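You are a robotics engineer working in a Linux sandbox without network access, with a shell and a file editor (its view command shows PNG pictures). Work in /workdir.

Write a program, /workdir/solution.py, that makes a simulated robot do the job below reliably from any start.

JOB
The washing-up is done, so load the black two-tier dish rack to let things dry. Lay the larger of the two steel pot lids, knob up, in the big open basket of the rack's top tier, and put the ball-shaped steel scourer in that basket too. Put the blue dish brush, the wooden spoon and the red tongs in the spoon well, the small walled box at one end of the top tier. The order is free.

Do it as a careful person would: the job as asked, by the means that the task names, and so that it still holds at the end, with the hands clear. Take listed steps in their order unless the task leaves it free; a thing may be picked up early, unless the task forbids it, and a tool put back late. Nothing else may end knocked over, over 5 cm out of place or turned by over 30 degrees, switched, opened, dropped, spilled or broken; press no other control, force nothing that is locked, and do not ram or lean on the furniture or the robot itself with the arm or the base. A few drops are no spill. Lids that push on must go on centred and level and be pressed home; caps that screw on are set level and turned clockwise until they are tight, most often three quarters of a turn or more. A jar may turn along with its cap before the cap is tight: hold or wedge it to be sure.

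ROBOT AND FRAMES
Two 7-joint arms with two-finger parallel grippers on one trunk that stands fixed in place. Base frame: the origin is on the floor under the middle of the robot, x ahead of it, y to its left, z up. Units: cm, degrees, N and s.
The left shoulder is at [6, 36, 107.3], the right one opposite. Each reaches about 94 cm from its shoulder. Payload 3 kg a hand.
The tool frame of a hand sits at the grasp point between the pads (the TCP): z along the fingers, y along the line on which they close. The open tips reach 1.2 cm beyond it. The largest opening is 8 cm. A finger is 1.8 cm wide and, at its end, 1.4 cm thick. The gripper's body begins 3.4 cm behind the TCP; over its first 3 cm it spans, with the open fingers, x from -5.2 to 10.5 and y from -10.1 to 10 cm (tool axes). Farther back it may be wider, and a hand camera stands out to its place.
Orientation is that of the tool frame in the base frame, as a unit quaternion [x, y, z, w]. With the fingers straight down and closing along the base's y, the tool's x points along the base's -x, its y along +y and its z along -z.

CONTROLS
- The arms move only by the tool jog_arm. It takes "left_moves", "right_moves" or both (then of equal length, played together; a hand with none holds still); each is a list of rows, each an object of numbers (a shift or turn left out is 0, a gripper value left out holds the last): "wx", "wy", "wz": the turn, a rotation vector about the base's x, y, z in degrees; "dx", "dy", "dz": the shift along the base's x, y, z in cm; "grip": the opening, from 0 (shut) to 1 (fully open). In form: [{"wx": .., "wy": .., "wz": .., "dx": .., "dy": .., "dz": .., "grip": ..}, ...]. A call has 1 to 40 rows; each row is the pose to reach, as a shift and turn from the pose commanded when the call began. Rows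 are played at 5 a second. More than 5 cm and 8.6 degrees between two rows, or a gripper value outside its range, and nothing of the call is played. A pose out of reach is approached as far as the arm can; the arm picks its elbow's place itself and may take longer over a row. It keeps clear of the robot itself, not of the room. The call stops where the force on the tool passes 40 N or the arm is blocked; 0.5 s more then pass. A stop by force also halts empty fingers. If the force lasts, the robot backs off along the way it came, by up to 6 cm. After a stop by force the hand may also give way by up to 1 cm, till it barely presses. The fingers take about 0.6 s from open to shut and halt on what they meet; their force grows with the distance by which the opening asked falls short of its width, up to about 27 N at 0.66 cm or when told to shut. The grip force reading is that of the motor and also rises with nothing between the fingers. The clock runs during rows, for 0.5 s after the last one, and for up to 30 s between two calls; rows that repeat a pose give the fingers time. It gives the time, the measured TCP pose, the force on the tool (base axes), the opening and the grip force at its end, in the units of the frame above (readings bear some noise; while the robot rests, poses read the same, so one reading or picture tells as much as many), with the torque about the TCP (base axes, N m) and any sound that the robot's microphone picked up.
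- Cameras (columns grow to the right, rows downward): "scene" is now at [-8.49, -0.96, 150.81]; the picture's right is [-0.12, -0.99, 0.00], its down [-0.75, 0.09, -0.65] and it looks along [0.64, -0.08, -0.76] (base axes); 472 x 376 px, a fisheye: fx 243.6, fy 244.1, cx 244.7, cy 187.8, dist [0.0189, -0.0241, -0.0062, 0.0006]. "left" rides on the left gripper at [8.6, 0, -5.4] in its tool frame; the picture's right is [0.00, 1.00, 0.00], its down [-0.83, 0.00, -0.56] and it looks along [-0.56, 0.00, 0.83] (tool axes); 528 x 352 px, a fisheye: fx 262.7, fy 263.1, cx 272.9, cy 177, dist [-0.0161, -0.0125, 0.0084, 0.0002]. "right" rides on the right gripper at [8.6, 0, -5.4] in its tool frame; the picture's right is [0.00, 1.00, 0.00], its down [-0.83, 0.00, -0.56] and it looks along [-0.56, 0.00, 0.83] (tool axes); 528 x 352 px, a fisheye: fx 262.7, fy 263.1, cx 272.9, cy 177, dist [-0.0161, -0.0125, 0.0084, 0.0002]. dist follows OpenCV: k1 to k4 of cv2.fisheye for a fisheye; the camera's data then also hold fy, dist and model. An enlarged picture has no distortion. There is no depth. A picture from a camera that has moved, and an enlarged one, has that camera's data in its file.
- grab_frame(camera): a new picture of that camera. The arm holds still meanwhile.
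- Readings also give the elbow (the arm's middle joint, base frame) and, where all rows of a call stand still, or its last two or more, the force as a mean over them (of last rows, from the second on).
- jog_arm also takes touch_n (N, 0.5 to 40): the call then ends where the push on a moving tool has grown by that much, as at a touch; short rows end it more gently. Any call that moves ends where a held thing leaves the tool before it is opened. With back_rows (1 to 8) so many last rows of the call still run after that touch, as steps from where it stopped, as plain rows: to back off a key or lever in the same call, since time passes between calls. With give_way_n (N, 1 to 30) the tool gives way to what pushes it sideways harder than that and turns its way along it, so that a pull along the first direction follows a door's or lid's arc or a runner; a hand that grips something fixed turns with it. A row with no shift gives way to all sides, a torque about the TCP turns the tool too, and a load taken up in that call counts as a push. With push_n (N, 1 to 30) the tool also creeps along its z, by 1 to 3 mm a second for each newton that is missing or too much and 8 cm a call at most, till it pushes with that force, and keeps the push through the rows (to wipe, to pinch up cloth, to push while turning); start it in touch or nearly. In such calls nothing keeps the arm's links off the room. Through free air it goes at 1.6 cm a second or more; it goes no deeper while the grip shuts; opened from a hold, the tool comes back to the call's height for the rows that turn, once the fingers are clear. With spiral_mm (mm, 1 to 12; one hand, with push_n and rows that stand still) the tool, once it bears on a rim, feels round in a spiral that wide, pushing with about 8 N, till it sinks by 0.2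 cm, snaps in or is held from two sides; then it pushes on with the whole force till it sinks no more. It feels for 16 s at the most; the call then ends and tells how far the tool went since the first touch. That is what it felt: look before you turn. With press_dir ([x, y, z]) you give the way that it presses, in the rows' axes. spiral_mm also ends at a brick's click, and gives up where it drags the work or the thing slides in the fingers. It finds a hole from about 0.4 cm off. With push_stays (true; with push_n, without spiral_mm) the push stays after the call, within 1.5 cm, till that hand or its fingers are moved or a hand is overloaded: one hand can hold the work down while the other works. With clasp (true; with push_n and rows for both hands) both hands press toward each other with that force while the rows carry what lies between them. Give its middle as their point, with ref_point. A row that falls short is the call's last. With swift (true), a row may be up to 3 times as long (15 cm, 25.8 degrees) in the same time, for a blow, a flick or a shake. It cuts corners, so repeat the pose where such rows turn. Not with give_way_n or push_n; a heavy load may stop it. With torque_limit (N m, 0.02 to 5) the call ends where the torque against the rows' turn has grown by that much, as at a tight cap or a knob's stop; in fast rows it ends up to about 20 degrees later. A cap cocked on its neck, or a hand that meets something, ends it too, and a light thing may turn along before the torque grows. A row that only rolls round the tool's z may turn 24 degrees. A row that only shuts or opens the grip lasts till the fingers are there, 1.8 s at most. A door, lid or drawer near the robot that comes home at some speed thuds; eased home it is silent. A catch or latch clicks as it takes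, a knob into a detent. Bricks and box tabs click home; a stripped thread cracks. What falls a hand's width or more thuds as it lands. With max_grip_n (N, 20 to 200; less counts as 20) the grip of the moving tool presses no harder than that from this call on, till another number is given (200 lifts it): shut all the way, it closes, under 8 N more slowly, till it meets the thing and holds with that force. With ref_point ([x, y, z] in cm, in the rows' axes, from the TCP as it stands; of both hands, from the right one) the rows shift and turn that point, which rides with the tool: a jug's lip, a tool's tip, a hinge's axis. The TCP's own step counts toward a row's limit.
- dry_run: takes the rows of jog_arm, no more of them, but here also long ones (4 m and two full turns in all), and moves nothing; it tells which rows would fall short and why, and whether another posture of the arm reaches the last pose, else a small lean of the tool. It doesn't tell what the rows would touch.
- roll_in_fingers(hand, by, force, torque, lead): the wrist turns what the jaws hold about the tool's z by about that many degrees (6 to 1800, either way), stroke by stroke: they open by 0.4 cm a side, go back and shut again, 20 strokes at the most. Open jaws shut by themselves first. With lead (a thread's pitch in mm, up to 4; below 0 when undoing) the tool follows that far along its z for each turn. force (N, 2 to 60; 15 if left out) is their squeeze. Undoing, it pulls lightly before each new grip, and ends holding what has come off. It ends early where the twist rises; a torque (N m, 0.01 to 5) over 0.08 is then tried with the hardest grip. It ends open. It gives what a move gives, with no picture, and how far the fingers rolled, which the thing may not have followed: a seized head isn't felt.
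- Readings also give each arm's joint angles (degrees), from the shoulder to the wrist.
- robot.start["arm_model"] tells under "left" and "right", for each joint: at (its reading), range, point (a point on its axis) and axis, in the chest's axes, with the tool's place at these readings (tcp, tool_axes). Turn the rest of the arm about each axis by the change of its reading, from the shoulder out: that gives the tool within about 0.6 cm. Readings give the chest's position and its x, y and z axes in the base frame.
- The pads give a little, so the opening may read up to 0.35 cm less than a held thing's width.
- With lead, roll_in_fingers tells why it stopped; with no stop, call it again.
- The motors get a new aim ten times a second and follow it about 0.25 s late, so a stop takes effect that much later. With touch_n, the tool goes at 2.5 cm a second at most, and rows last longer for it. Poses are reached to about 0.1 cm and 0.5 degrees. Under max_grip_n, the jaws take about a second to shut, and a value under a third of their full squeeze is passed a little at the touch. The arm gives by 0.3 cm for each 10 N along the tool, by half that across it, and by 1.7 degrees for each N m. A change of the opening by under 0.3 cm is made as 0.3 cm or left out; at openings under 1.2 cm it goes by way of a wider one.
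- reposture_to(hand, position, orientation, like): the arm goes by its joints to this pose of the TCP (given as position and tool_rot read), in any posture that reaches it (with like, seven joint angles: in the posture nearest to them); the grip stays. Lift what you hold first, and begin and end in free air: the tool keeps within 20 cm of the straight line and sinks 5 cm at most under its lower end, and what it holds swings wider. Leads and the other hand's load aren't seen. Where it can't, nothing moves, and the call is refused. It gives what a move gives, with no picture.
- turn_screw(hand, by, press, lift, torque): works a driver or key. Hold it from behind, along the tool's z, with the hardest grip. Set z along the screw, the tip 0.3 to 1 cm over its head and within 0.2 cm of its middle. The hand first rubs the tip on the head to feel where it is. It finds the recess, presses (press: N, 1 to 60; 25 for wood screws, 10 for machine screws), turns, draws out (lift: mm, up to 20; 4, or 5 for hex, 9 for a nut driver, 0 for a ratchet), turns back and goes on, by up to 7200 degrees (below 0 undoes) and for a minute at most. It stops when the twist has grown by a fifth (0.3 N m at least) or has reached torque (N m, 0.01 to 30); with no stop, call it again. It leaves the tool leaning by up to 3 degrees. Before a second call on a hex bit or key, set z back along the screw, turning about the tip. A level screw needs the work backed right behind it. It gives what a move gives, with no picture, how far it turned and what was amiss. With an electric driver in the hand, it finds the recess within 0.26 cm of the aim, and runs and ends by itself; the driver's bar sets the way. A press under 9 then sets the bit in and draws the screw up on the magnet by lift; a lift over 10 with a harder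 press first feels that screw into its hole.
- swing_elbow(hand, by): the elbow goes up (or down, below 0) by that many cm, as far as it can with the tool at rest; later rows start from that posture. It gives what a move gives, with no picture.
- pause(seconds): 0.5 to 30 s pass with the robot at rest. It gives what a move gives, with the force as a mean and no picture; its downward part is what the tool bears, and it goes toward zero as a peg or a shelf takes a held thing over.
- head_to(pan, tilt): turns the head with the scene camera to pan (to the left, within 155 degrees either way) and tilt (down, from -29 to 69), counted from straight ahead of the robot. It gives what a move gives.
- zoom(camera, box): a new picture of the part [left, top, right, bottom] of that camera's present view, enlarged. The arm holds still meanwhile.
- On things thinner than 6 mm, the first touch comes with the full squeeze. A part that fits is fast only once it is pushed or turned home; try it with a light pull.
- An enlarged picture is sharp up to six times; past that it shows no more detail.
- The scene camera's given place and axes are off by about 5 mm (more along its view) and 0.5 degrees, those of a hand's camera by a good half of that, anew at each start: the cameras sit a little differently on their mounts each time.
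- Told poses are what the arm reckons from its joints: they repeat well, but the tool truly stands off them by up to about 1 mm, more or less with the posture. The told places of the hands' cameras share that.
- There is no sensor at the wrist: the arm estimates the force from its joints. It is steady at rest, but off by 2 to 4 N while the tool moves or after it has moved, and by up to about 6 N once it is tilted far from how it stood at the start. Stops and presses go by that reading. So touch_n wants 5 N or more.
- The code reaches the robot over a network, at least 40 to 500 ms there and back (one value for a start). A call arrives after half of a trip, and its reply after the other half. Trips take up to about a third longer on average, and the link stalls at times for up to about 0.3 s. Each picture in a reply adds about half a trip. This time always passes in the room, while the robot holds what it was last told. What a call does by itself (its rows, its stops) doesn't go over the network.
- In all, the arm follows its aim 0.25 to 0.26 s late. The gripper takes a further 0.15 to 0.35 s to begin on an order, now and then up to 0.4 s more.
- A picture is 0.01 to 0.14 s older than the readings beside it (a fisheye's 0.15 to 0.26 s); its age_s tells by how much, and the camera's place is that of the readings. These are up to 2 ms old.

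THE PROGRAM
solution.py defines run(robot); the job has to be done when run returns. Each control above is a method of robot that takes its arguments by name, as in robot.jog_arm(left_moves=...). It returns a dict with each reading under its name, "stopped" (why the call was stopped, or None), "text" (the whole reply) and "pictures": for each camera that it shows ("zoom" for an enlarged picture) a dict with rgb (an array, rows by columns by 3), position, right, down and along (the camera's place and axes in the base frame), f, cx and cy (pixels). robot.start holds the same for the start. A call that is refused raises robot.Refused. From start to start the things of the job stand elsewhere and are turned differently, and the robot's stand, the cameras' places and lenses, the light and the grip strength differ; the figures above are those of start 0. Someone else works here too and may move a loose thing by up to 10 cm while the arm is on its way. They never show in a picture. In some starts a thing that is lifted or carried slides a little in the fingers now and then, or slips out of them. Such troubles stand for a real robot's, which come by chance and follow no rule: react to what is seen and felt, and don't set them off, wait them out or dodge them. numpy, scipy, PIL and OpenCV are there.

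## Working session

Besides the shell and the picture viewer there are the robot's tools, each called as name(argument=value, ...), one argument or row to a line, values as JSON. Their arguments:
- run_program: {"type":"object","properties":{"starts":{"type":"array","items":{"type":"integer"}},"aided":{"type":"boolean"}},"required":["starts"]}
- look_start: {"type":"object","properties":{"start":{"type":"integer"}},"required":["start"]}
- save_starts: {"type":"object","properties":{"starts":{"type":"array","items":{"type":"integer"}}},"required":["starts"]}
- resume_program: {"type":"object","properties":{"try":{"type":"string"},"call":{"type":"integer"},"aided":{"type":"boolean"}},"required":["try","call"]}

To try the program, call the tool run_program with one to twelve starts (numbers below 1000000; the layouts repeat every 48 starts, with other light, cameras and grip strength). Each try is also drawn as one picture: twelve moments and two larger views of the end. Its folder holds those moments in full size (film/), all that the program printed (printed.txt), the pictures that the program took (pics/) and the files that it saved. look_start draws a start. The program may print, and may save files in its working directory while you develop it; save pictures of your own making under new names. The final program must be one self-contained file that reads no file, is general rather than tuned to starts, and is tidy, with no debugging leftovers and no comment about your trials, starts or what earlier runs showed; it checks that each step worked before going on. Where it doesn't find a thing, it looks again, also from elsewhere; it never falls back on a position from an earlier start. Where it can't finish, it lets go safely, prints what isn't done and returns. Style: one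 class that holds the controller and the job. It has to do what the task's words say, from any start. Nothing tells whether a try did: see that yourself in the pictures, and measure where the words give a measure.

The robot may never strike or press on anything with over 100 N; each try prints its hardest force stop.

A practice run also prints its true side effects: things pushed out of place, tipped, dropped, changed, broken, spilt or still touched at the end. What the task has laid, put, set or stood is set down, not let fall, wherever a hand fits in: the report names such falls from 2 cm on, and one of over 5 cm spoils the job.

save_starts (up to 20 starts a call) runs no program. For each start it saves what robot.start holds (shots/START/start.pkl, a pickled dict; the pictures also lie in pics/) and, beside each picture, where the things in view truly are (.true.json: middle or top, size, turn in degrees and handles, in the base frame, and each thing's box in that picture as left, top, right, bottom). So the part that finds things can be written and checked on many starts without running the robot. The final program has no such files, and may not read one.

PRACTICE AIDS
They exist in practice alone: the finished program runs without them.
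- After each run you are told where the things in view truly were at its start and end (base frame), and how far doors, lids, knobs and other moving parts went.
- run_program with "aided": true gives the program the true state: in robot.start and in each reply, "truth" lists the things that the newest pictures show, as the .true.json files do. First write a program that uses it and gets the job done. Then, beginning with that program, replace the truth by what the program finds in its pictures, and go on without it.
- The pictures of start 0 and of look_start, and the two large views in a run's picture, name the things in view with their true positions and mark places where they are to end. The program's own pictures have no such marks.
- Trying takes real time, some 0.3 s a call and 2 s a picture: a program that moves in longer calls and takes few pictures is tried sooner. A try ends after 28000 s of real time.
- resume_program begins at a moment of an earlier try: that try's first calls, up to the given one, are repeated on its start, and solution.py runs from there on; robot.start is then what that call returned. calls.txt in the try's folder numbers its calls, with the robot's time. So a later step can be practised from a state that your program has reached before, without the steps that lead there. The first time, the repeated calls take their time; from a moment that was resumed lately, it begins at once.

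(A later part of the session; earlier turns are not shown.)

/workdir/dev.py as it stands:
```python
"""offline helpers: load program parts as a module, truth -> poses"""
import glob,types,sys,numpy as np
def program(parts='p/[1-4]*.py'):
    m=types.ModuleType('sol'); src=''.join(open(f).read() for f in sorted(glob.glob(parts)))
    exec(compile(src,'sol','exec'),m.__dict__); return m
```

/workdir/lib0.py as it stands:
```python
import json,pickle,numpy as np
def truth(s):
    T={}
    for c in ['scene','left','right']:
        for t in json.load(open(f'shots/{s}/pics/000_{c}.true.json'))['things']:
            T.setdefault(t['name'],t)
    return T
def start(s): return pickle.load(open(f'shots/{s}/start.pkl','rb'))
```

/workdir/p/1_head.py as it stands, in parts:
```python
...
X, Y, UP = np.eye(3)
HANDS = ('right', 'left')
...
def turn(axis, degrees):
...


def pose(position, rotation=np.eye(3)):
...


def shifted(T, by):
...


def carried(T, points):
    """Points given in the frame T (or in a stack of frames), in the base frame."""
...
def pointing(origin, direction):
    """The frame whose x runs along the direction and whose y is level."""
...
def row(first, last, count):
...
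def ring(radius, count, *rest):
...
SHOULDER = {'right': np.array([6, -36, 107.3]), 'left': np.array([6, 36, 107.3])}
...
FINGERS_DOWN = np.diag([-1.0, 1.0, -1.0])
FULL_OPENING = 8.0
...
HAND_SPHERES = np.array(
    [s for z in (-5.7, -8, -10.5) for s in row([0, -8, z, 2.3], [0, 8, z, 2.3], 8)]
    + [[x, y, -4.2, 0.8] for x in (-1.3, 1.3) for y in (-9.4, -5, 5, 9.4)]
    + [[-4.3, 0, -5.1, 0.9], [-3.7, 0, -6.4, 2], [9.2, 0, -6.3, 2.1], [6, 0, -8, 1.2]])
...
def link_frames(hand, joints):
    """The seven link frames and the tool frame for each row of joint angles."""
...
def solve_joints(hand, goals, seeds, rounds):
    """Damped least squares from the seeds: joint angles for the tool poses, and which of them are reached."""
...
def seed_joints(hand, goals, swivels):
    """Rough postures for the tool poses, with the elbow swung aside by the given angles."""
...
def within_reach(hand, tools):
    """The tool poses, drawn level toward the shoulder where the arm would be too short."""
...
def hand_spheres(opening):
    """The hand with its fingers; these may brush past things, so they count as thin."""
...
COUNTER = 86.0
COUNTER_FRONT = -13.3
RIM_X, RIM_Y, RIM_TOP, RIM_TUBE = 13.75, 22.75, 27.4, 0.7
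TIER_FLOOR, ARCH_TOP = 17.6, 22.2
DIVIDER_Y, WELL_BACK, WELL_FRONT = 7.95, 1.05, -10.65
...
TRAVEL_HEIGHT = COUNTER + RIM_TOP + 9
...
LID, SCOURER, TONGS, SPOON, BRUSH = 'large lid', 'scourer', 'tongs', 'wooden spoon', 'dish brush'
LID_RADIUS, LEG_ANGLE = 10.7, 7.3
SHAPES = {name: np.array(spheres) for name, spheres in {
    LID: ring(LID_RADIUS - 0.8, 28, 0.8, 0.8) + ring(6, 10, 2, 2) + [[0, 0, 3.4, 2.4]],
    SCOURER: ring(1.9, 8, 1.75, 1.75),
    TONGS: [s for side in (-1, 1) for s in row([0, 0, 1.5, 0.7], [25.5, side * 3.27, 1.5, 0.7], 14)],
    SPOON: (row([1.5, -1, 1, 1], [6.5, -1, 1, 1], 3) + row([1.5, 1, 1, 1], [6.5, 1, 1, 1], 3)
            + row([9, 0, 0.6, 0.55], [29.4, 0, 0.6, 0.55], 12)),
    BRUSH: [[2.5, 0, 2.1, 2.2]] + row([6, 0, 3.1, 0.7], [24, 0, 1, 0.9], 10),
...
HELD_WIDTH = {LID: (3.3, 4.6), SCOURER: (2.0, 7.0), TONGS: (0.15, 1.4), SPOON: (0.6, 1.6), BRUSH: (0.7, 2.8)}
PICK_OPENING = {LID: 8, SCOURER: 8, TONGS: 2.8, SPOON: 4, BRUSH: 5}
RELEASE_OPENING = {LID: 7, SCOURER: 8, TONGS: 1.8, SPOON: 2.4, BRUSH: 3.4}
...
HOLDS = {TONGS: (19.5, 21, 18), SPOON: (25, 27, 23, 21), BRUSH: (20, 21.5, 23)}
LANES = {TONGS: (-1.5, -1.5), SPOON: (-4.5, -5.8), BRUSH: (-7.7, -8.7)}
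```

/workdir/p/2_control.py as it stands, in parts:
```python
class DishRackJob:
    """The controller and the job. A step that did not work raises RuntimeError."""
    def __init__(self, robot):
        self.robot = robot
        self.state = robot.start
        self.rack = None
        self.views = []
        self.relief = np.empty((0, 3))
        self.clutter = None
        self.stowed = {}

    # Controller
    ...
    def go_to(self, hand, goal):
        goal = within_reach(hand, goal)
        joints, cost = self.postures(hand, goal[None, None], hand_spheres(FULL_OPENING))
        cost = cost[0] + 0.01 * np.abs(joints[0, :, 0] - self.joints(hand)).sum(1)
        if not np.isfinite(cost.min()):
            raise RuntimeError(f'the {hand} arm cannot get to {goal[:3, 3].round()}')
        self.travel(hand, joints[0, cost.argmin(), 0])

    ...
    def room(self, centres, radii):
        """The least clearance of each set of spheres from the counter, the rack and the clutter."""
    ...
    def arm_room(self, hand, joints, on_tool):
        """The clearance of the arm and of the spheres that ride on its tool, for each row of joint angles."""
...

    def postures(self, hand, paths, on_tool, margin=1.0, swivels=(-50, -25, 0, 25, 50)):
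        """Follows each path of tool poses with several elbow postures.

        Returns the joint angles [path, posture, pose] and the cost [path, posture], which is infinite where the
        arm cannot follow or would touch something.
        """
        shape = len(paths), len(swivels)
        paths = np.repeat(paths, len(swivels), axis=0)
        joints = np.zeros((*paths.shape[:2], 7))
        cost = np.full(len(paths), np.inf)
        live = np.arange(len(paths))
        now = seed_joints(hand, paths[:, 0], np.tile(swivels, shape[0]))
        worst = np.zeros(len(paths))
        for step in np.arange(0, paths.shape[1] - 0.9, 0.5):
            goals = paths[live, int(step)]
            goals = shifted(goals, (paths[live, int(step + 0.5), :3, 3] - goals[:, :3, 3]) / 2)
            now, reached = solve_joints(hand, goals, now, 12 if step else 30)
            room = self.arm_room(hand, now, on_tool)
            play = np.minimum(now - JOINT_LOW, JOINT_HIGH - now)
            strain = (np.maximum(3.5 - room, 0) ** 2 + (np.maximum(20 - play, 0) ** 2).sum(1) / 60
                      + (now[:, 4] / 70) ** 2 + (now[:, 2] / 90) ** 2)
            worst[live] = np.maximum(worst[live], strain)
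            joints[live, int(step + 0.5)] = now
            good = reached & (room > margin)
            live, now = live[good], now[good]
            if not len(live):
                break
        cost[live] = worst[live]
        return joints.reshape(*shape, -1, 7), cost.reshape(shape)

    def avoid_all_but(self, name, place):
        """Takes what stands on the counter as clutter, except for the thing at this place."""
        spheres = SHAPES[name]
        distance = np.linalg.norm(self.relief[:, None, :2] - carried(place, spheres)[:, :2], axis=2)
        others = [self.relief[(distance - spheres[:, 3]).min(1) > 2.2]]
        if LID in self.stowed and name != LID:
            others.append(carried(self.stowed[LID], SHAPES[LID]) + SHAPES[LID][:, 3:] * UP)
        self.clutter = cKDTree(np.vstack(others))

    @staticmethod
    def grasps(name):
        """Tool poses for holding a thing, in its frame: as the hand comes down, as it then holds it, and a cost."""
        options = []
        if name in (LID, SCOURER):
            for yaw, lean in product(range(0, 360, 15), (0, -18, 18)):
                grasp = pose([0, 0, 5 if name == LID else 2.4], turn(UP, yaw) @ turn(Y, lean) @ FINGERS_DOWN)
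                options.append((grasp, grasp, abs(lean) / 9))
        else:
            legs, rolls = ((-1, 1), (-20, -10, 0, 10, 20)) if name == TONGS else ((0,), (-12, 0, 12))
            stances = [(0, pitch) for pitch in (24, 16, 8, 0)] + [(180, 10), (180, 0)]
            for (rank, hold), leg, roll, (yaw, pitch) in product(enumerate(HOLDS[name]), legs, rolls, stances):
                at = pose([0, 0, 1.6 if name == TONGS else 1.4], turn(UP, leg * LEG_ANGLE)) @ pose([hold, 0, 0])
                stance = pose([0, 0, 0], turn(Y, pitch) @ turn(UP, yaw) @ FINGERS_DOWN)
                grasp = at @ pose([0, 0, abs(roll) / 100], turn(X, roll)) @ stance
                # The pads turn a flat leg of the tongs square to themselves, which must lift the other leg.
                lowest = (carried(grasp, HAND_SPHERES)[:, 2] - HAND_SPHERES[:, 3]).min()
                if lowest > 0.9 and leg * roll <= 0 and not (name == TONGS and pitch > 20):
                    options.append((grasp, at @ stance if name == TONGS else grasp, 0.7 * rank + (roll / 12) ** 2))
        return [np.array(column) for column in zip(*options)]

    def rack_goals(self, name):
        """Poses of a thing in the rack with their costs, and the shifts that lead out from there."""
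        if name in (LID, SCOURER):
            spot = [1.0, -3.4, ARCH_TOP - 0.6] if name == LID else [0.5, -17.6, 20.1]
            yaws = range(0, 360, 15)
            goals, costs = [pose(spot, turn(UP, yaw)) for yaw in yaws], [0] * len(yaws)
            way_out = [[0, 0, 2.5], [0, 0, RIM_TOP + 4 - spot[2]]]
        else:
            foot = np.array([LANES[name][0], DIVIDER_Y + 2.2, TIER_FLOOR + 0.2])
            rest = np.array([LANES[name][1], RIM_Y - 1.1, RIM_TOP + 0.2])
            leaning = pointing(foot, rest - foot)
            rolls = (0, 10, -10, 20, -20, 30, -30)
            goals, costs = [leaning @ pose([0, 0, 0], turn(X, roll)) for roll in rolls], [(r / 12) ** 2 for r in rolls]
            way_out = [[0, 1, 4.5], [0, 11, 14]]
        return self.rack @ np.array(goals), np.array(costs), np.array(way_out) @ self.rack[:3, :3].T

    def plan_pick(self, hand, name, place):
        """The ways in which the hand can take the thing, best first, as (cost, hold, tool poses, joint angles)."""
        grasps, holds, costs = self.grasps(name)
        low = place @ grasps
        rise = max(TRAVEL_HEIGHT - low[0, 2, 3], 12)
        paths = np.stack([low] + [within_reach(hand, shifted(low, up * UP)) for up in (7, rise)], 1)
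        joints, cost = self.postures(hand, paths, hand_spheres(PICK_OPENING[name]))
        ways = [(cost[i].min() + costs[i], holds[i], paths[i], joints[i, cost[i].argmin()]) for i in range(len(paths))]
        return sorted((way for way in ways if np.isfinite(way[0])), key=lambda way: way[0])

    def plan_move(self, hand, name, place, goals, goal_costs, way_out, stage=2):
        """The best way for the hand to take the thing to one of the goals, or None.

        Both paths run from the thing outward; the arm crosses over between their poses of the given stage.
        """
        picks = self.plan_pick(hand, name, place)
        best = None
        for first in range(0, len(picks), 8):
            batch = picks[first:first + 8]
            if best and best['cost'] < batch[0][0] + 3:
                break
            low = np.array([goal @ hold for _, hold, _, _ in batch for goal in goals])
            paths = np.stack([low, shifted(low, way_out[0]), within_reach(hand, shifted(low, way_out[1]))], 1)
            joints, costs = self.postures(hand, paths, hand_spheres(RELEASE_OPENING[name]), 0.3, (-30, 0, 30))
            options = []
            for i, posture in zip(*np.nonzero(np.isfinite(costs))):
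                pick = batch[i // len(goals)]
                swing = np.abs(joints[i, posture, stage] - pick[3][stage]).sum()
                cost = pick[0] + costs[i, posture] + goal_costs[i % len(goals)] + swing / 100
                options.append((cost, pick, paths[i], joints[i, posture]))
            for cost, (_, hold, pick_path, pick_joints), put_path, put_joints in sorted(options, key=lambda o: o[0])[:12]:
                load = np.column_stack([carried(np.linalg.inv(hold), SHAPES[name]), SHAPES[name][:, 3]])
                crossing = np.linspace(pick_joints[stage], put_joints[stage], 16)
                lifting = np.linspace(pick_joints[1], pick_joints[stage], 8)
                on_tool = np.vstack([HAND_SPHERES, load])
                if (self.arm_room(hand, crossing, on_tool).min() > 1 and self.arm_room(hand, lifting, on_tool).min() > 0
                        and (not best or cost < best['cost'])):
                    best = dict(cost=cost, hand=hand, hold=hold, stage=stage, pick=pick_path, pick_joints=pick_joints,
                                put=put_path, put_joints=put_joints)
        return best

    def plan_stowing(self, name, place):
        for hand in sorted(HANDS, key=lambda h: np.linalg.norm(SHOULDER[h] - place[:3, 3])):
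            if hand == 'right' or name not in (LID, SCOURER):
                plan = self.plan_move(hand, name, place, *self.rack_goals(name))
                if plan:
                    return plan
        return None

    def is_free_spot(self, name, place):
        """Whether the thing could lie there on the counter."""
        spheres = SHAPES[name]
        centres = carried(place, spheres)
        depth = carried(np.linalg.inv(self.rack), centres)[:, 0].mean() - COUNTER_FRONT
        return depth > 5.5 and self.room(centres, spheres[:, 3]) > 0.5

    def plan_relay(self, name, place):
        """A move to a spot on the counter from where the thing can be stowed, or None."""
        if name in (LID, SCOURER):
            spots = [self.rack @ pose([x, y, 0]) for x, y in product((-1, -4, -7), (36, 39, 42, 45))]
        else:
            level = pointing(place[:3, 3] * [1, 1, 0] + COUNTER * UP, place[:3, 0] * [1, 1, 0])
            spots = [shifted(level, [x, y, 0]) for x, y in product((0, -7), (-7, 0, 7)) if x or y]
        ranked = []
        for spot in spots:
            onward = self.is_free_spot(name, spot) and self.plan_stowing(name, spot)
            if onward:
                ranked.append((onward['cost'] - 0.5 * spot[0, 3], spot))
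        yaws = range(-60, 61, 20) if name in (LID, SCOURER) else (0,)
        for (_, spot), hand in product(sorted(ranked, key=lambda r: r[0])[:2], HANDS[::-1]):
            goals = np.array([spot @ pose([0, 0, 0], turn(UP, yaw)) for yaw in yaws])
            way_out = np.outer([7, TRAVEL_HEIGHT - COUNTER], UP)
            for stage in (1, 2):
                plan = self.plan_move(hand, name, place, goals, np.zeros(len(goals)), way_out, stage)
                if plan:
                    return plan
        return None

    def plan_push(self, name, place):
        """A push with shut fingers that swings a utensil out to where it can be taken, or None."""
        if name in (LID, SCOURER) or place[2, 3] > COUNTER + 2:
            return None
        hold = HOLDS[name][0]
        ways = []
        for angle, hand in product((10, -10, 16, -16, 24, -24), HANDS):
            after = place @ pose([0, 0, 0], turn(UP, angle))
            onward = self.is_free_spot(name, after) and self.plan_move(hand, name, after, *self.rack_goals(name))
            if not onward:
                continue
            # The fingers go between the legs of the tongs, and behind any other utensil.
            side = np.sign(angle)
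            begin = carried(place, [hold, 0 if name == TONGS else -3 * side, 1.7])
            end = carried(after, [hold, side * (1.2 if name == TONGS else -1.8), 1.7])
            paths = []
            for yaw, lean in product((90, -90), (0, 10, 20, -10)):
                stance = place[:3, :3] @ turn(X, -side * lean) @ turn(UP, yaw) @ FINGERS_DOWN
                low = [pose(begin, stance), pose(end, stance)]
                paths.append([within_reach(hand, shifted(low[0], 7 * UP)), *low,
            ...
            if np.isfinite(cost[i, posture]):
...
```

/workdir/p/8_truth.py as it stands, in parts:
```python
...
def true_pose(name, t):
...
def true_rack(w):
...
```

```bash
cd /workdir; cat > t9.py <<'E'
from lib0 import *
import dev,time,sys
m=dev.program('p/[128]*.py'); np.set_printoptions(precision=1,suppress=True,linewidth=200)
class R: start={}
n=m.TONGS
for s in map(int,sys.argv[1:]):
    T=truth(s); j=m.DishRackJob(R); j.rack=m.true_rack(T['dish rack spoon well'])
    off=j.rack[:3,3]-[63.65,-24.85,86]
    j.relief=np.array([np.array(p)+c for c,r,z in [((102.5,31,0),12.3,96),((85,52.5,0),5,90),((88,10,0),2,91),((84.6,-72.4,0),8.4,90.5)] for p in m.ring(r+.7,60,z)])+off
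    P=m.true_pose(n,T[m.TRUE_NAMES[n]]); j.avoid_all_but(n,P)
    G,H,C=j.grasps(n); low=P@G
    hs=m.hand_spheres(2.8)
    hr=np.minimum(j.room(m.carried(low,hs),hs[:,3]),j.room(m.carried(m.shifted(low,[0,0,20]),hs),hs[:,3]))
    print(s,off[:2].round(),'grip',low[0,:3,3]-off,'dir',P[:2,0],'best hand room',np.sort(hr)[::-1][:5],'picks',len(j.plan_pick('right',n,P)))
    i=hr.argmax(); 
    for sw in (-50,-25,0,25,50,75):
        q,ok=m.solve_joints('right',low[i:i+1],m.seed_joints('right',low[i:i+1],np.array([sw])),40)
        F=m.link_frames('right',q)
        print('   ',sw,ok,q[0].round(),[j.room(m.carried(F[:,l],np.array(sp)),np.array(sp)[:,3]+.7).round(1)[0] for l,sp in m.ARM_SPHERES.items()])
E
python3 t9.py 7 22 19 37 45
```

```text
7 [5. 0.] grip [ 80.6 -62.   87.6] dir [1.  0.1] best hand room [2.1 1.9 1.8 1.6 1.6] picks 0
    -50 [False] [-17.  73.  -2.  37.   1.  98. -13.] [np.float64(5.0), np.float64(-4.7), np.float64(-0.8)]
    -25 [False] [-17.  73.  -1.  37.  -0.  98. -13.] [np.float64(5.0), np.float64(-4.9), np.float64(-0.8)]
    0 [False] [-17.  73.  -1.  37.  -0.  98. -13.] [np.float64(5.0), np.float64(-4.9), np.float64(-0.8)]
    25 [False] [-17.  73.  -1.  37.  -0.  98. -13.] [np.float64(5.0), np.float64(-4.9), np.float64(-0.8)]
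    50 [False] [-18.  95.  -1.  10.  -1. 119. -14.] [np.float64(5.0), np.float64(-5.1), np.float64(-8.0)]
    75 [False] [-17.  95.  -1.  10.  -1. 119. -14.] [np.float64(5.0), np.float64(-5.3), np.float64(-8.0)]
22 [0. 0.] grip [ 75.1 -59.9  87.6] dir [1.  0.2] best hand room [0.8 0.8 0.6 0.6 0.5] picks 0
    -50 [ True] [  4.  47. -31.  84.  27.  56. -35.] [np.float64(5.0), np.float64(-5.4), np.float64(6.1)]
    -25 [ True] [ -6.  44. -17.  85.  14.  54. -29.] [np.float64(5.0), np.float64(-5.1), np.float64(6.1)]
    0 [ True] [-19.  42.  -0.  85.   0.  53. -21.] [np.float64(5.0), np.float64(-5.1), np.float64(6.1)]
    25 [ True] [-33.  44.  17.  85. -14.  54. -13.] [np.float64(5.0), np.float64(-4.0), np.float64(6.1)]
    50 [ True] [-43.  47.  31.  84. -27.  56.  -7.] [np.float64(5.0), np.float64(-2.7), np.float64(6.1)]
    75 [ True] [-50.  51.  40.  83. -36.  59.  -3.] [np.float64(5.0), np.float64(-2.0), np.float64(6.1)]
19 [0. 0.] grip [ 57.8 -51.2  87.6] dir [-1.   0.1] best hand room [0.3 0.3 0.3 0.3 0.3] picks 0
    -50 [False] [ -66.   25.   41.  123.    2.   47. -205.] [np.float64(5.0), np.float64(-1.1), np.float64(4.7)]
    -25 [False] [ -70.   26.   44.  123.   -0.   47. -205.] [np.float64(5.0), np.float64(-1.0), np.float64(4.8)]
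    0 [False] [ -72.   27.   47.  123.   -3.   47. -205.] [np.float64(5.0), np.float64(-0.9), np.float64(4.9)]
    25 [False] [ -73.   28.   47.  123.   -3.   47. -205.] [np.float64(5.0), np.float64(-0.8), np.float64(5.0)]
    50 [ True] [ -73.   28.   48.  123.   -3.   47. -205.] [np.float64(5.0), np.float64(-0.8), np.float64(5.0)]
    75 [ True] [ -80.   32.   55.  123.  -11.   47. -200.] [np.float64(5.0), np.float64(-0.4), np.float64(5.0)]
37 [5. 0.] grip [ 69.2 -60.4  87.6] dir [0.8 0.6] best hand room [1.8 1.8 1.4 1.4 1.3] picks 0
    -50 [ True] [  3.  47. -31.  85.  27.  56. -67.] [np.float64(5.0), np.float64(-5.1), np.float64(6.4)]
    -25 [ True] [ -7.  43. -17.  85.  14.  53. -60.] [np.float64(5.0), np.float64(-5.1), np.float64(6.4)]
    0 [ True] [-21.  42.   0.  86.   0.  52. -52.] [np.float64(5.0), np.float64(-4.2), np.float64(6.4)]
    25 [ True] [-34.  43.  17.  85. -14.  53. -45.] [np.float64(5.0), np.float64(-3.0), np.float64(6.4)]
    50 [ True] [-44.  47.  31.  85. -27.  56. -38.] [np.float64(5.0), np.float64(-1.7), np.float64(6.4)]
    75 [ True] [-51.  51.  40.  84. -36.  59. -34.] [np.float64(5.0), np.float64(-0.9), np.float64(6.4)]
45 [-0.  0.] grip [ 57.7 -53.6  87.6] dir [-0.7  0.7] best hand room [2.6 2.6 2.2 2.1 1.8] picks 0
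    -50 [False] [   4.   19.  -31.  129.   48.   41. -205.] [np.float64(5.0), np.float64(-1.7), np.float64(3.9)]
    -25 [ True] [ -11.   16.  -16.  130.   42.   37. -202.] [np.float64(5.0), np.float64(-1.7), np.float64(3.9)]
    0 [ True] [ -33.   16.    6.  131.   33.   34. -196.] [np.float64(5.0), np.float64(-1.7), np.float64(3.9)]
    25 [ True] [ -57.   18.   30.  132.   22.   31. -188.] [np.float64(5.0), np.float64(-1.7), np.float64(3.9)]
    50 [ True] [ -77.   24.   49.  132.    5.   29. -177.] [np.float64(5.0), np.float64(-1.2), np.float64(3.9)]
    75 [ True] [ -83.   27.   54.  132.   -3.   29. -171.] [np.float64(5.0), np.float64(-0.5), np.float64(3.9)]
```

```bash
cd /workdir; python3 - <<'E'
s=open('p/2_control.py').read()
a=s.index("    @staticmethod\n    def grasps")
s=s[:a]+'''    @staticmethod
    def grasps(name, anywhere):
        """The ways to hold a thing, in its frame: the tool pose on coming down, that once it is held, and a cost.

        A utensil that goes into the well must be held far from its foot; else it may be held anywhere.
        """
        options = []
        if name in ROUND:
            for yaw, lean in product(range(0, 360, 15), (0, -18, 18)):
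                grasp = pose([0, 0, 5 if name == LID else 2.4], turn(UP, yaw) @ turn(Y, lean) @ FINGERS_DOWN)
                options.append((grasp, grasp, abs(lean) / 9))
            return [np.array(column) for column in zip(*options)]
        spots = OTHER_HOLDS[name] + HOLDS[name] if anywhere else HOLDS[name]
        pitches = (-16, 0, 16) if anywhere else (-10, 0, 8, 16, 24)
        for (rank, spot), yaw, pitch, roll in product(enumerate(spots), (0, 180), pitches, (-20, -10, 0, 10, 20)):
            # The tongs are taken by one leg where a finger fits between the two. The pads turn them square to
            # themselves, which has to lift the other leg.
            legs = [leg for leg in (-1, 1) if leg * roll <= 0] if name == TONGS and spot > 12 else [0]
            height = max(np.interp(spot, *SHAPES[name][:, [0, 2]].T), 1.4) + abs(roll) / 100
            for leg in legs:
                at = pose([0, 0, height], turn(UP, leg * LEG_ANGLE)) @ pose([spot, 0, 0])
                stance = pose([0, 0, 0], turn(Y, pitch) @ turn(UP, yaw) @ FINGERS_DOWN)
                grasp = at @ pose([0, 0, 0], turn(X, roll)) @ stance
                centres = carried(grasp, HAND_SPHERES)
                floor = 0.9 + 2.6 * (np.abs(centres[:, 1]) < 3) * (name == TONGS)
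                if (centres[:, 2] - HAND_SPHERES[:, 3] > floor).all() and (name == TONGS or abs(roll) < 20):
                    options.append((grasp, at @ stance if name == TONGS else grasp, 0.7 * rank + (roll / 12) ** 2))
        return [np.array(column) for column in zip(*options)]

    def rack_goals(self, name):
        """Poses of a thing in the rack, their costs, and the shifts that lead out from there."""
        if name in ROUND:
            spot = [1.0, -3.4, ARCH_TOP - 0.6] if name == LID else [0.5, -17.6, 20.1]
            goals = [pose(spot, turn(UP, yaw)) for yaw in range(0, 360, 15)]
            costs = np.zeros(len(goals))
            way_out = [[0, 0, 2.5], [0, 0, RIM_TOP + 4 - spot[2]]]
        else:
            foot = np.array([LANES[name][0], DIVIDER_Y + 2.2, TIER_FLOOR + 0.2])
            rest = np.array([LANES[name][1], RIM_Y - 1.1, RIM_TOP + 0.2])
            rolls = np.arange(-30, 31, 10)
            goals = [pointing(foot, rest - foot) @ pose([0, 0, 0], turn(X, roll)) for roll in rolls]
            costs = (rolls / 12) ** 2
            way_out = [[0, 1, 4.5], [0, 11, 14]]
        return self.rack @ np.array(goals), costs, np.array(way_out) @ self.rack[:3, :3].T

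    def plan_pick(self, hand, name, place, anywhere=False):
        """The ways in which the hand can take the thing, best first, as (cost, hold, tool poses, joint angles)."""
        grasps, holds, costs = self.grasps(name, anywhere)
        low = place @ grasps
        rise = max(TRAVEL_HEIGHT - low[0, 2, 3], 12)
        paths = np.stack([low] + [within_reach(hand, shifted(low, up * UP)) for up in (7, rise)], 1)
        joints, cost = self.postures(hand, paths, hand_spheres(PICK_OPENING[name]), self.margin)
        ways = [(cost[i].min() + costs[i], holds[i], paths[i], joints[i, cost[i].argmin()]) for i in range(len(paths))]
        return sorted((way for way in ways if np.isfinite(way[0])), key=lambda way: way[0])

    def plan_move(self, hand, name, picks, goals, goal_costs, way_out, stage=2):
        """The best way to go on from one of the picks to one of the goals, or None.

        Both paths run from the thing outward; the arm crosses over between their poses of the given stage.
        """
        best = None
        for first in range(0, len(picks), 8):
            batch = picks[first:first + 8]
            if best and best['cost'] < batch[0][0] + 3:
                break
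            low = np.array([goal @ hold for _, hold, _, _ in batch for goal in goals])
            paths = np.stack([low, shifted(low, way_out[0]), within_reach(hand, shifted(low, way_out[1]))], 1)
            joints, costs = self.postures(hand, paths, hand_spheres(RELEASE_OPENING[name]), 0.3, (-30, 0, 30))
            options = []
            for i, posture in zip(*np.nonzero(np.isfinite(costs))):
                pick = batch[i // len(goals)]
                swing = np.abs(joints[i, posture, stage] - pick[3][stage]).sum()
                cost = pick[0] + costs[i, posture] + goal_costs[i % len(goals)] + swing / 100
                options.append((cost, pick, paths[i], joints[i, posture]))
            options.sort(key=lambda option: option[0])
            for cost, (_, hold, pick_path, pick_joints), put_path, put_joints in options[:12]:
                load = np.column_stack([carried(np.linalg.inv(hold), SHAPES[name]), SHAPES[name][:, 3]])
                way = np.vstack([np.linspace(pick_joints[1], pick_joints[stage], 8),
                                 np.linspace(pick_joints[stage], put_joints[stage], 16)])
                room = self.arm_room(hand, way, np.vstack([HAND_SPHERES, load]))
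                if room.min() > min(1, room[0] - 0.3) and (not best or cost < best['cost']):
                    best = dict(cost=cost, hand=hand, hold=hold, stage=stage, pick=pick_path, pick_joints=pick_joints,
                                put=put_path, put_joints=put_joints)
        return best

    @staticmethod
    def hands_for(place):
        return sorted(HANDS, key=lambda hand: np.linalg.norm(SHOULDER[hand] - place[:3, 3]))

    def plan_stowing(self, name, place):
        """A move from the place straight into the rack, or None. Only the right arm reaches the basket."""
        for hand in ['right'] if name in ROUND else self.hands_for(place):
            plan = self.plan_move(hand, name, self.plan_pick(hand, name, place), *self.rack_goals(name))
            if plan:
                return plan
        return None

    def is_free_spot(self, name, place):
        """Whether the thing could lie there on the counter."""
        centres = carried(place, SHAPES[name])
        depth = carried(np.linalg.inv(self.rack), centres)[:, 0] - COUNTER_FRONT
        return depth.mean() > 5.5 and depth.min() > -4 and self.room(centres, SHAPES[name][:, 3]) > 0.8

    def plan_relay(self, name, place):
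        """A move to a spot on the counter from where the thing can be stowed, or None."""
        picks = {hand: self.plan_pick(hand, name, place, anywhere=True) for hand in self.hands_for(place)}
        if not any(picks.values()):
            return None
        if name in ROUND:
            spots = [self.rack @ pose([x, y, 0]) for x, y in product((-1, -4, -7), (36, 39, 43))]
        else:
            side = np.sign(carried(np.linalg.inv(self.rack), place[:3, 3])[1])
            spots = [self.rack @ pose([x, side * y, 0], turn(UP, yaw)) @ pose([-13, 0, 0])
                     for x, y, yaw in product((-2, 4), (41, 47, 56), range(0, 360, 45))]
            spots.sort(key=lambda spot: np.linalg.norm(carried(spot - place, SHAPES[name]), axis=1).mean())
        ranked = []
        for index, spot in enumerate([spot for spot in spots if self.is_free_spot(name, spot)][:10]):
            onward = self.plan_stowing(name, spot)
            if onward:
                ranked.append((onward['cost'] + 0.4 * index, spot))
        ranked.sort(key=lambda option: option[0])
        way_out = np.outer([7, TRAVEL_HEIGHT - COUNTER], UP)
        for stage, (_, spot), hand in product((1, 2), ranked[:4], picks):
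            yaws = range(-180, 180, 30) if name in ROUND else [0]
            goals = np.array([spot @ pose([0, 0, 0], turn(UP, yaw)) for yaw in yaws])
            plan = self.plan_move(hand, name, picks[hand], goals, np.zeros(len(goals)), way_out, stage)
            if plan:
                return plan
        return None

    def plan_push(self, name, place):
        """A push with shut fingers that swings a utensil round its foot to where it can be taken, or None."""
        if name in ROUND or place[2, 3] > COUNTER + 2:
            return None
        hand = self.hands_for(place)[0]
        ways = []
        for angle in (10, -10, 16, -16, 24, -24, 32, -32):
            after = place @ pose([0, 0, 0], turn(UP, angle))
            picks = self.plan_pick(hand, name, after, anywhere=True)
            spheres = SHAPES[name][SHAPES[name][:, 0] > 12]
            if not picks or self.room(carried(after, spheres), spheres[:, 3]) < 0.5:
                continue
            # The fingers go between the legs of the tongs, and behind any other utensil.
            side = np.sign(angle)
            behind = (0, 1.2 * side) if name == TONGS else (-3 * side, -1.8 * side)
            paths = []
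            for spot, yaw, lean, pitch in product(HOLDS[name], (90, -90), (0, 12, 24), (-15, 0, 15)):
                stance = place[:3, :3] @ turn(X, -side * lean) @ turn(Y, pitch) @ turn(UP, yaw) @ FINGERS_DOWN
                begin, end = (pose(carried(at, [spot, y, 1.9]), stance) for at, y in zip((place, after), behind))
                if (carried(begin, HAND_SPHERES)[:, 2] - HAND_SPHERES[:, 3]).min() > COUNTER + 2:
                    above = [within_reach(hand, shifted(at, up * UP)) for at, up in product((begin, end), (7, 35))]
                    paths.append([above[1], above[0], begin, end, above[2], above[3]])
            joints, cost = self.postures(hand, np.array(paths), hand_spheres(0), self.margin)
            i, posture = np.unravel_index(cost.argmin(), cost.shape)
            ways.append(dict(cost=picks[0][0] + cost[i, posture] + abs(angle) / 4, hand=hand, push=paths[i],
                             joints=joints[i, posture]))
        return min((way for way in ways if np.isfinite(way['cost'])), key=lambda way: way['cost'], default=None)

    def plan_step(self, name, place):
        """The next step that brings the thing nearer to the rack, with ample clearance if that can be had."""
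        self.avoid_all_but(name, place)
        for self.margin, planner in product((1.0, 0.2), (self.plan_stowing, self.plan_relay, self.plan_push)):
            plan = planner(name, place)
            if plan:
                return dict(plan, into_rack=planner == self.plan_stowing)
        raise RuntimeError('the hands cannot get at it')
'''
s=s.replace("def postures(self, hand, paths, on_tool, margin=1.0, swivels","def postures(self, hand, paths, on_tool, margin, swivels")
s=s.replace("goal[None, None], hand_spheres(FULL_OPENING))","goal[None, None], hand_spheres(FULL_OPENING), 2)")
s=s.replace("        self.stowed = {}\n","        self.margin = 1.0\n        self.stowed = {}\n")
open('p/2_control.py','w').write(s)
s=open('p/1_head.py').read()
s=s.replace("LID_RADIUS, LEG_ANGLE","ROUND = (LID, SCOURER)\nLID_RADIUS, LEG_ANGLE")
s=s.replace("TONGS: [s for side in (-1, 1) for s in row([0, 0, 1.5, 0.7], [25.5, side * 3.27, 1.5, 0.7], 14)],","TONGS: [[x, side * 0.128 * x, 1.6, 0.7] for x in np.linspace(0, 25.5, 14) for side in (-1, 1)],")
s=s.replace("""    SPOON: (row([1.5, -1, 1, 1], [6.5, -1, 1, 1], 3) + row([1.5, 1, 1, 1], [6.5, 1, 1, 1], 3)
            + row([9, 0, 0.6, 0.55], [29.4, 0, 0.6, 0.55], 12)),""","""    SPOON: [[x, y, 1, 1] for x in (1.5, 4, 6.5) for y in (-1, 1)] + row([9, 0, 0.6, 0.55], [29.4, 0, 0.6, 0.55], 12),""")
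s=s.replace("LANES = ","OTHER_HOLDS = {TONGS: (16, 7, 4), SPOON: (13, 17), BRUSH: (16, 12, 8)}\nLANES = ")
s=s.replace("TONGS: 2.8, SPOON: 4","TONGS: 3.2, SPOON: 4")
open('p/1_head.py','w').write(s)
E
cat > t8.py <<'E'
from lib0 import *
import dev,time,sys
m=dev.program('p/[128]*.py'); np.set_printoptions(precision=1,suppress=True,linewidth=200)
class R: start={}
names=[n for n in m.SHAPES if sys.argv[1] in n or sys.argv[1]=='all']
for s in map(int,sys.argv[2:]):
    T=truth(s); j=m.DishRackJob(R); j.rack=m.true_rack(T['dish rack spoon well'])
    off=j.rack[:3,3]-[63.65,-24.85,86]
    j.relief=np.array([np.array(p)+c for c,r,z in [((102.5,31,0),12.3,96),((85,52.5,0),5,90),((88,10,0),2,91),((84.6,-72.4,0),8.4,90.5)] for p in m.ring(r+.7,60,z)])+off
    for n in names:
        if m.TRUE_NAMES[n] not in T: continue
        P=m.true_pose(n,T[m.TRUE_NAMES[n]]); t=time.time()
        h='%d %s %-12s'%(s,off[:2].round(),n)
        try: p=j.plan_step(n,P)
        except RuntimeError: print(h,'NONE',(P[:3,3]-off)[:2],P[:2,0]); continue
        h+=' %s m%.1f cost %.1f %.1fs'%(p['hand'],j.margin,p['cost'],time.time()-t)
        if 'push' in p: print(h,'PUSH',p['push'][2][:2,3]-off[:2],p['push'][3][:2,3]-off[:2],p['push'][2][:3,2],j.arm_room(p['hand'],p['joints'],m.hand_spheres(0)).min().round(1)); continue
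        room=[j.arm_room(p['hand'],p[k],m.hand_spheres(3)).min().round(1) for k in('pick_joints','put_joints')]
        G=p['put'][0]@np.linalg.inv(p['hold'])
        print(h,'DIRECT' if p['into_rack'] else 'RELAY%d'%p['stage'],'room',*room,'hold',p['hold'][:3,3],'z',p['pick'][0][:3,2],p['put'][0][:3,2],'' if p['into_rack'] else (G[:2,3]-off[:2],G[:2,0]))
E
python3 t8.py tongs $(seq 0 47) > t8.txt &  python3 t8.py brush 0 11 12 14 17 29 32 40 8 43; wait; cut -c1-190 t8.txt | sed 's/array//g; s/tongs       //'
```

```text
0 [0. 0.] dish brush   left m1.0 cost 6.1 0.1s DIRECT room 2.8 5.0 hold [23.   0.   1.5] z [ 0.2  0.2 -1. ] [ 0.1  0.8 -0.6] 
11 [ 0. -5.] dish brush   left m1.0 cost 7.0 0.1s DIRECT room 1.9 5.0 hold [21.5  0.   1.5] z [ 0.2 -0.3 -0.9] [ 0.1  0.4 -0.9] 
12 [-0. -5.] dish brush   left m0.2 cost 15.4 2.7s PUSH [87.6 25.1] [77.5 26. ] [ 0.4  0.  -0.9] 0.6
14 [ 5. -5.] dish brush   left m1.0 cost 3.1 0.2s DIRECT room 4.4 4.6 hold [20.   0.   1.5] z [ 0.4  0.1 -0.9] [ 0.1  0.3 -0.9] 
17 [-0.  0.] dish brush   left m1.0 cost 11.0 0.1s DIRECT room 1.2 5.0 hold [23.   0.   1.5] z [ 0.2  0.4 -0.9] [-0.2  0.3 -0.9] 
29 [0. 0.] dish brush   left m1.0 cost 10.8 0.1s DIRECT room 2.1 5.0 hold [23.   0.   1.5] z [ 0.2  0.4 -0.9] [-0.2  0.3 -0.9] 
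32 [0. 0.] dish brush   left m1.0 cost 2.9 0.2s DIRECT room 4.5 4.8 hold [20.   0.   1.5] z [ 0.3  0.  -1. ] [-0.   0.4 -0.9] 
40 [ 0. -5.] dish brush   left m0.2 cost 13.5 1.4s DIRECT room 0.7 5.0 hold [21.5  0.   1.5] z [ 0.1 -0.4 -0.9] [ 0.1  0.3 -0.9] 
8 [5. 5.] dish brush   left m1.0 cost 6.3 0.1s DIRECT room 2.7 5.0 hold [23.   0.   1.5] z [ 0.2  0.2 -1. ] [ 0.1  0.8 -0.6] 
43 [ 5. -5.] dish brush   left m1.0 cost 6.6 0.1s DIRECT room 2.7 5.0 hold [23.   0.   1.5] z [ 0.2  0.2 -1. ] [ 0.3  0.8 -0.6] 
0 [0. 0.]  right m1.0 cost 2.6 0.2s DIRECT room 4.6 4.1 hold [19.3  2.5  1.6] z [ 0.1  0.3 -1. ] [ 0.   0.4 -0.9] 
1 [-0. -5.]  right m0.2 cost 22.0 1.3s DIRECT room 0.3 5.0 hold [20.8  2.7  1.8] z [ 0.2  0.4 -0.9] [ 0.   0.4 -0.9] 
2 [0. 0.]  right m1.0 cost 7.7 0.2s DIRECT room 4.0 4.4 hold [19.3  2.5  1.8] z [-0.2  0.3 -0.9] [-0.   0.8 -0.6] 
3 [5. 0.]  right m1.0 cost 3.5 0.1s DIRECT room 2.6 4.2 hold [19.3 -2.5  1.7] z [-0.2  0.3 -0.9] [-0.   0.4 -0.9] 
5 [-0.  0.]  right m1.0 cost 8.2 0.2s DIRECT room 2.6 4.4 hold [19.3  2.5  1.8] z [-0.2  0.3 -0.9] [-0.   0.8 -0.6] 
6 [-0.  0.]  right m1.0 cost 10.4 0.2s DIRECT room 2.1 4.3 hold [19.3  2.5  1.8] z [-0.1  0.3 -0.9] [ 0.   0.6 -0.8] 
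7 [5. 0.]  right m1.0 cost 13.0 2.2s RELAY1 room 2.2 1.1 hold [7.  0.  1.8] z [-0.3  0.3 -0.9] [ 0.   0.3 -1. ] (([ 67.7, -52.8]), ([-0., -1.]))
8 [5. 5.]  right m1.0 cost 7.8 0.2s DIRECT room 3.6 4.4 hold [19.3  2.5  1.8] z [-0.2  0.3 -0.9] [-0.   0.8 -0.6] 
9 [-0.  0.]  right m1.0 cost 8.2 0.2s DIRECT room 2.6 4.4 hold [19.3  2.5  1.8] z [-0.2  0.3 -0.9] [-0.   0.8 -0.6] 
11 [ 0. -5.]  right m1.0 cost 12.0 0.1s DIRECT room 2.0 4.3 hold [19.3  2.5  1.8] z [ 0.1  0.4 -0.9] [ 0.   0.4 -0.9] 
12 [-0. -5.]  right m1.0 cost 9.6 0.2s DIRECT room 1.9 4.4 hold [19.3  2.5  1.8] z [-0.2  0.3 -0.9] [-0.   0.8 -0.6] 
13 [0. 0.]  right m1.0 cost 4.9 0.1s DIRECT room 2.1 4.2 hold [19.3 -2.5  1.7] z [-0.1  0.2 -1. ] [-0.   0.5 -0.8] 
14 [ 5. -5.]  right m1.0 cost 11.2 2.1s RELAY1 room 2.6 1.5 hold [4.  0.  1.8] z [-0.1  0.3 -0.9] [ 0.  0. -1.] (([ 48.6, -65.8]), ([1., 0.]))
15 [0. 0.]  right m1.0 cost 13.1 2.1s RELAY1 room 2.3 1.0 hold [7.  0.  1.8] z [-0.3  0.3 -0.9] [ 0.   0.3 -1. ] (([ 67.7, -52.8]), ([-0., -1.]))
16 [-0. -5.]  right m1.0 cost 12.1 0.2s DIRECT room 1.4 4.3 hold [19.3  2.5  1.8] z [-0.1  0.3 -0.9] [ 0.   0.6 -0.8] 
17 [-0.  0.]  right m1.0 cost 8.2 0.1s DIRECT room 2.6 4.4 hold [19.3  2.5  1.8] z [-0.2  0.3 -0.9] [-0.   0.8 -0.6] 
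18 [-0. -5.]  right m1.0 cost 1.9 0.2s DIRECT room 4.1 4.1 hold [19.3 -2.5  1.6] z [-0.2  0.4 -0.9] [-0.1  0.3 -1. ] 
19 [0. 0.]  NONE [ 76.7 -56. ] [-1.   0.1]
20 [0. 0.]  right m1.0 cost 7.7 0.2s DIRECT room 3.3 4.4 hold [19.3  2.5  1.8] z [-0.2  0.3 -0.9] [-0.   0.8 -0.6] 
21 [-0.  0.]  right m1.0 cost 3.3 0.2s DIRECT room 3.9 4.1 hold [19.3  2.5  1.6] z [ 0.2  0.2 -1. ] [ 0.   0.4 -0.9] 
22 [0. 0.]  right m1.0 cost 7.4 2.0s RELAY1 room 1.7 2.9 hold [15.9 -2.   1.8] z [-0.   0.3 -0.9] [ 0.  0. -1.] (([ 48.6, -65.8]), ([1., 0.]))
23 [-0.  0.]  NONE [ 75.4 -51.2] [-1.  -0.1]
24 [ 0. -5.]  NONE [ 80.9 -50.5] [-1.  -0.1]
25 [-0.  0.]  right m1.0 cost 9.6 0.2s DIRECT room 2.5 4.3 hold [19.3  2.5  1.8] z [-0.1  0.3 -0.9] [ 0.   0.6 -0.8] 
26 [0. 0.]  right m1.0 cost 17.8 0.1s DIRECT room 1.2 1.4 hold [17.9 -2.3  1.8] z [ 0.2  0.3 -0.9] [ 0.2  0.8 -0.6] 
27 [-0.  0.]  right m1.0 cost 13.1 0.2s DIRECT room 1.7 5.0 hold [20.8  2.7  1.8] z [-0.1  0.3 -0.9] [ 0.   0.6 -0.8] 
28 [5. 0.]  right m1.0 cost 7.1 0.2s DIRECT room 3.1 4.4 hold [19.3  2.5  1.8] z [-0.2  0.3 -0.9] [-0.   0.8 -0.6] 
29 [0. 0.]  right m1.0 cost 8.2 0.1s DIRECT room 2.6 4.4 hold [19.3  2.5  1.8] z [-0.2  0.3 -0.9] [-0.   0.8 -0.6] 
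30 [5. 5.]  right m1.0 cost 10.3 2.3s RELAY1 room 1.7 2.4 hold [4.  0.  1.8] z [-0.1  0.3 -0.9] [ 0.  0. -1.] (([ 48.6, -65.8]), ([ 1., -0.]))
31 [0. 0.]  right m1.0 cost 8.2 0.1s DIRECT room 2.6 4.4 hold [19.3  2.5  1.8] z [-0.2  0.3 -0.9] [-0.   0.8 -0.6] 
32 [0. 0.]  right m1.0 cost 8.2 0.1s DIRECT room 2.6 4.4 hold [19.3  2.5  1.8] z [-0.2  0.3 -0.9] [-0.   0.8 -0.6] 
33 [0. 0.]  right m0.2 cost 17.6 1.2s DIRECT room 0.3 4.4 hold [19.3  2.5  1.8] z [-0.2  0.3 -0.9] [-0.   0.8 -0.6] 
34 [-0. -5.]  right m1.0 cost 2.6 0.2s DIRECT room 4.6 4.1 hold [19.3  2.5  1.6] z [ 0.1  0.2 -1. ] [ 0.   0.4 -0.9] 
35 [-0.  0.]  right m1.0 cost 3.8 0.2s DIRECT room 2.7 3.2 hold [19.3 -2.5  1.7] z [ 0.2  0.1 -1. ] [ 0.   0.6 -0.8] 
36 [0. 0.]  right m0.2 cost 13.0 1.2s DIRECT room 0.6 4.3 hold [19.3 -2.5  1.8] z [-0.1  0.3 -0.9] [-0.   0.5 -0.8] 
37 [5. 0.]  right m1.0 cost 13.7 0.1s DIRECT room 1.5 2.2 hold [17.9 -2.3  1.7] z [ 0.1  0.2 -1. ] [ 0.4  0.7 -0.6] 
38 [5. 0.]  right m1.0 cost 4.7 0.1s DIRECT room 2.8 4.3 hold [19.3 -2.5  1.8] z [-0.1  0.3 -0.9] [-0.   0.5 -0.8] 
39 [-0.  0.]  right m1.0 cost 2.7 0.2s DIRECT room 3.3 4.2 hold [19.3 -2.5  1.7] z [ 0.1  0.2 -1. ] [-0.   0.5 -0.8] 
40 [ 0. -5.]  right m1.0 cost 9.6 0.2s DIRECT room 1.9 4.4 hold [19.3  2.5  1.8] z [-0.2  0.3 -0.9] [-0.   0.8 -0.6] 
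41 [-0.  0.]  right m1.0 cost 2.9 0.2s DIRECT room 4.6 4.1 hold [19.3  2.5  1.6] z [ 0.2  0.2 -1. ] [ 0.   0.4 -0.9] 
42 [-0. -5.]  right m1.0 cost 17.7 0.1s DIRECT room 1.3 1.4 hold [17.9 -2.3  1.8] z [ 0.2  0.3 -0.9] [ 0.2  0.8 -0.6] 
43 [ 5. -5.]  right m1.0 cost 5.7 0.3s DIRECT room 3.4 4.3 hold [19.3  2.5  1.7] z [-0.1  0.2 -1. ] [ 0.   0.6 -0.8] 
44 [-0.  0.]  right m1.0 cost 9.3 0.1s DIRECT room 1.4 4.3 hold [19.3 -2.5  1.8] z [-0.1  0.3 -0.9] [-0.   0.5 -0.8] 
45 [-0.  0.]  right m1.0 cost 13.6 0.1s DIRECT room 1.2 3.3 hold [17.9  2.3  1.8] z [ 0.1  0.4 -0.9] [-0.   0.8 -0.6] 
46 [0. 0.]  right m1.0 cost 7.5 0.2s DIRECT room 3.4 4.4 hold [19.3  2.5  1.8] z [-0.2  0.3 -0.9] [-0.   0.8 -0.6] 
47 [0. 0.]  right m1.0 cost 1.9 0.2s DIRECT room 3.7 4.1 hold [19.3  2.5  1.6] z [-0.3  0.3 -0.9] [ 0.1  0.3 -1. ] 
```

```bash
cd /workdir; cat > t9.py <<'E'
from lib0 import *
import dev,time,sys
from itertools import product
m=dev.program('p/[128]*.py'); np.set_printoptions(precision=1,suppress=True,linewidth=200)
class R: start={}
n=m.TONGS
for s in map(int,sys.argv[1:]):
    T=truth(s); j=m.DishRackJob(R); j.rack=m.true_rack(T['dish rack spoon well'])
    off=j.rack[:3,3]-[63.65,-24.85,86]
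    P=m.true_pose(n,T[m.TRUE_NAMES[n]]); out=[]
    for spot,yaw,lean,pitch in product((19,24),(90,-90),(0,10,20),(-20,-10,0,10,20)):
        st=P[:3,:3]@m.turn(m.X,-lean)@m.turn(m.Y,pitch)@m.turn(m.UP,yaw)@m.FINGERS_DOWN
        g=m.pose(m.carried(P,[spot,0,1.9]),st)
        for sw in (-25,0,25,50):
            q,ok=m.solve_joints('right',g[None],m.seed_joints('right',g[None],np.array([sw])),40)
            F=m.link_frames('right',q); hs=m.hand_spheres(0)
            r=[float(j.room(m.carried(F[:,l],np.array(sp)),np.array(sp)[:,3]+.7)[0]) for l,sp in m.ARM_SPHERES.items()]+[float(j.room(m.carried(g,hs),hs[:,3]))]
            if ok[0]: out.append((-min(r),spot,yaw,lean,pitch,sw,np.array(r),q[0].round(),(m.carried(g,m.HAND_SPHERES)[:,2]-m.HAND_SPHERES[:,3]).min().round(1)))
    print(s,m.carried(P,[19,0,0])-off)
    for o in sorted(out,key=lambda o:o[0])[:20:4]: print('  ',*o[1:])
E
python3 t9.py 19 23 24
```

```text
19 [ 57.8 -53.7  86. ]
   24 -90 10 20 50 [ 5.   0.  -0.2  0.3] [ -79.   16.   57.  148.   16.    7. -122.] 87.6
   19 -90 0 20 25 [ 5.  -1.5 -1.9 -0.3] [ -41.   16.   21.  140.   -4.    5. -102.] 87.8
   19 90 0 20 25 [ 5.  -1.5 -0.5 -2.1] [-41.  16.  21. 140.  -4.   5.  78.] 87.8
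   24 90 0 10 0 [ 5.  -1.1 -0.4 -2.1] [-21.   9.   1. 144.   7.  17.  71.] 89.6
   24 90 0 20 25 [ 5.   1.6 -0.2 -2.1] [-48.  10.  28. 150.   7.   2.  68.] 87.8
23 [ 56.5 -52.2  86. ]
   24 -90 10 20 50 [ 5.  -1.  -0.9 -0. ] [ -82.   13.   60.  148.   28.   13. -142.] 87.6
   24 90 0 10 0 [ 5.  -0.6 -0.4 -2.1] [-21.   7.   1. 147.  12.  18.  56.] 89.6
   19 90 0 20 50 [ 5.   1.3 -0.6 -2.1] [-63.  17.  41. 143. -15.   6.  76.] 87.8
   24 90 0 20 25 [ 5.  -1.1  0.4 -2.1] [-49.   8.  32. 150.  33.   5.  37.] 87.8
   24 -90 10 0 50 [ 5.  -2.2 -1.2  0.1] [ -73.   15.   50.  138.   -5.   37. -113.] 90.4
24 [ 62.  -52.1  86. ]
   24 90 0 20 50 [ 5.  -1.2 -0.1 -2.1] [-66.  20.  39. 138.  -8.  10.  63.] 87.8
   24 90 10 20 50 [ 5.  -3.8  2.  -2.1] [-75.  24.  49. 135.   6.  18.  51.] 87.6
   24 -90 0 20 25 [ 5.  -4.  -3.1 -1. ] [ -52.   17.   29.  138.   11.   10. -132.] 87.8
   24 90 20 -20 50 [ 5.  -4.1  3.3 -2.1] [-60.  38.  40. 102. -16.  76.  69.] 87.3
   19 90 20 -10 50 [ 5.  -4.2  3.2 -2.1] [-58.  40.  40.  99. -12.  67.  68.] 89.0
```

```bash
cd /workdir; python3 - <<'E'
s=open('p/2_control.py').read()
a=s.index("            # The fingers go between the legs of the tongs, and behind")
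b=s.index("            joints, cost = self.postures(hand, np.array(paths), hand_spheres(0), self.margin)")
s=s[:a]+'''            # The fingers go between the legs of the tongs, and behind any other utensil.
            side = np.sign(angle)
            paths = []
            for spot, yaw, lean, pitch in product((19, 22), (90, -90), (0, 14, 28, 42), (-10, 0, 10)):
                stance = place[:3, :3] @ turn(X, -side * lean) @ turn(Y, pitch) @ turn(UP, yaw) @ FINGERS_DOWN
                contact = (0.128 * spot if name == TONGS else -0.7) - 1.1 - lean / 50
                begin, end = (pose(carried(at, [spot, side * y, 1.9 + abs(pitch) / 50]), stance)
                              for at, y in ((place, contact - 0.7), (after, contact)))
                if (carried(begin, HAND_SPHERES)[:, 2] - HAND_SPHERES[:, 3]).min() > COUNTER + 0.8:
                    outward = 0.3 * np.sin(np.radians(lean)) * side * place[:3, 1]
                    above = [within_reach(hand, shifted(at, up * UP + 7 * outward))
                             for at, up in product((begin, end), (7, 35))]
                    paths.append([above[1], above[0], begin, end, above[2], above[3]])
'''+s[b:]
open('p/2_control.py','w').write(s)
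E
python3 t8.py tongs 1 19 23 24 33 36 &  python3 t8.py brush 12 40; wait
```

```text
12 [-0. -5.] dish brush   left m1.0 cost 12.7 1.2s PUSH [87.7 24.6] [77.8 25.3] [ 0.5  0.2 -0.9] 1.1
40 [ 0. -5.] dish brush   left m0.2 cost 13.5 1.4s DIRECT room 0.7 5.0 hold [21.5  0.   1.5] z [ 0.1 -0.4 -0.9] [ 0.1  0.3 -0.9] 
1 [-0. -5.] tongs        right m1.0 cost 9.2 1.2s PUSH [ 57.1 -54.3] [ 59.3 -60.7] [ 0.1  0.7 -0.7] 2.1
19 [0. 0.] tongs        right m1.0 cost 12.0 1.3s PUSH [ 54.8 -53.5] [ 55.1 -60.3] [-0.1  0.7 -0.7] 1.3
23 [-0.  0.] tongs        right m0.2 cost 18.4 2.4s PUSH [ 53.5 -52.5] [ 54.9 -59.2] [-0.   0.7 -0.7] 0.2
24 [ 0. -5.] tongs        right m0.2 cost 18.1 2.4s PUSH [ 59.  -52.6] [ 60.7 -59.2] [ 0.1  0.7 -0.7] 0.3
33 [0. 0.] tongs        right m1.0 cost 9.6 1.3s PUSH [ 59.3 -54. ] [ 59.4 -58.5] [-0.1  0.7 -0.7] 1.7
36 [0. 0.] tongs        right m1.0 cost 9.8 1.3s PUSH [ 71.7 -54.1] [ 71.9 -58.1] [ 0.1  0.7 -0.7] 1.6
```

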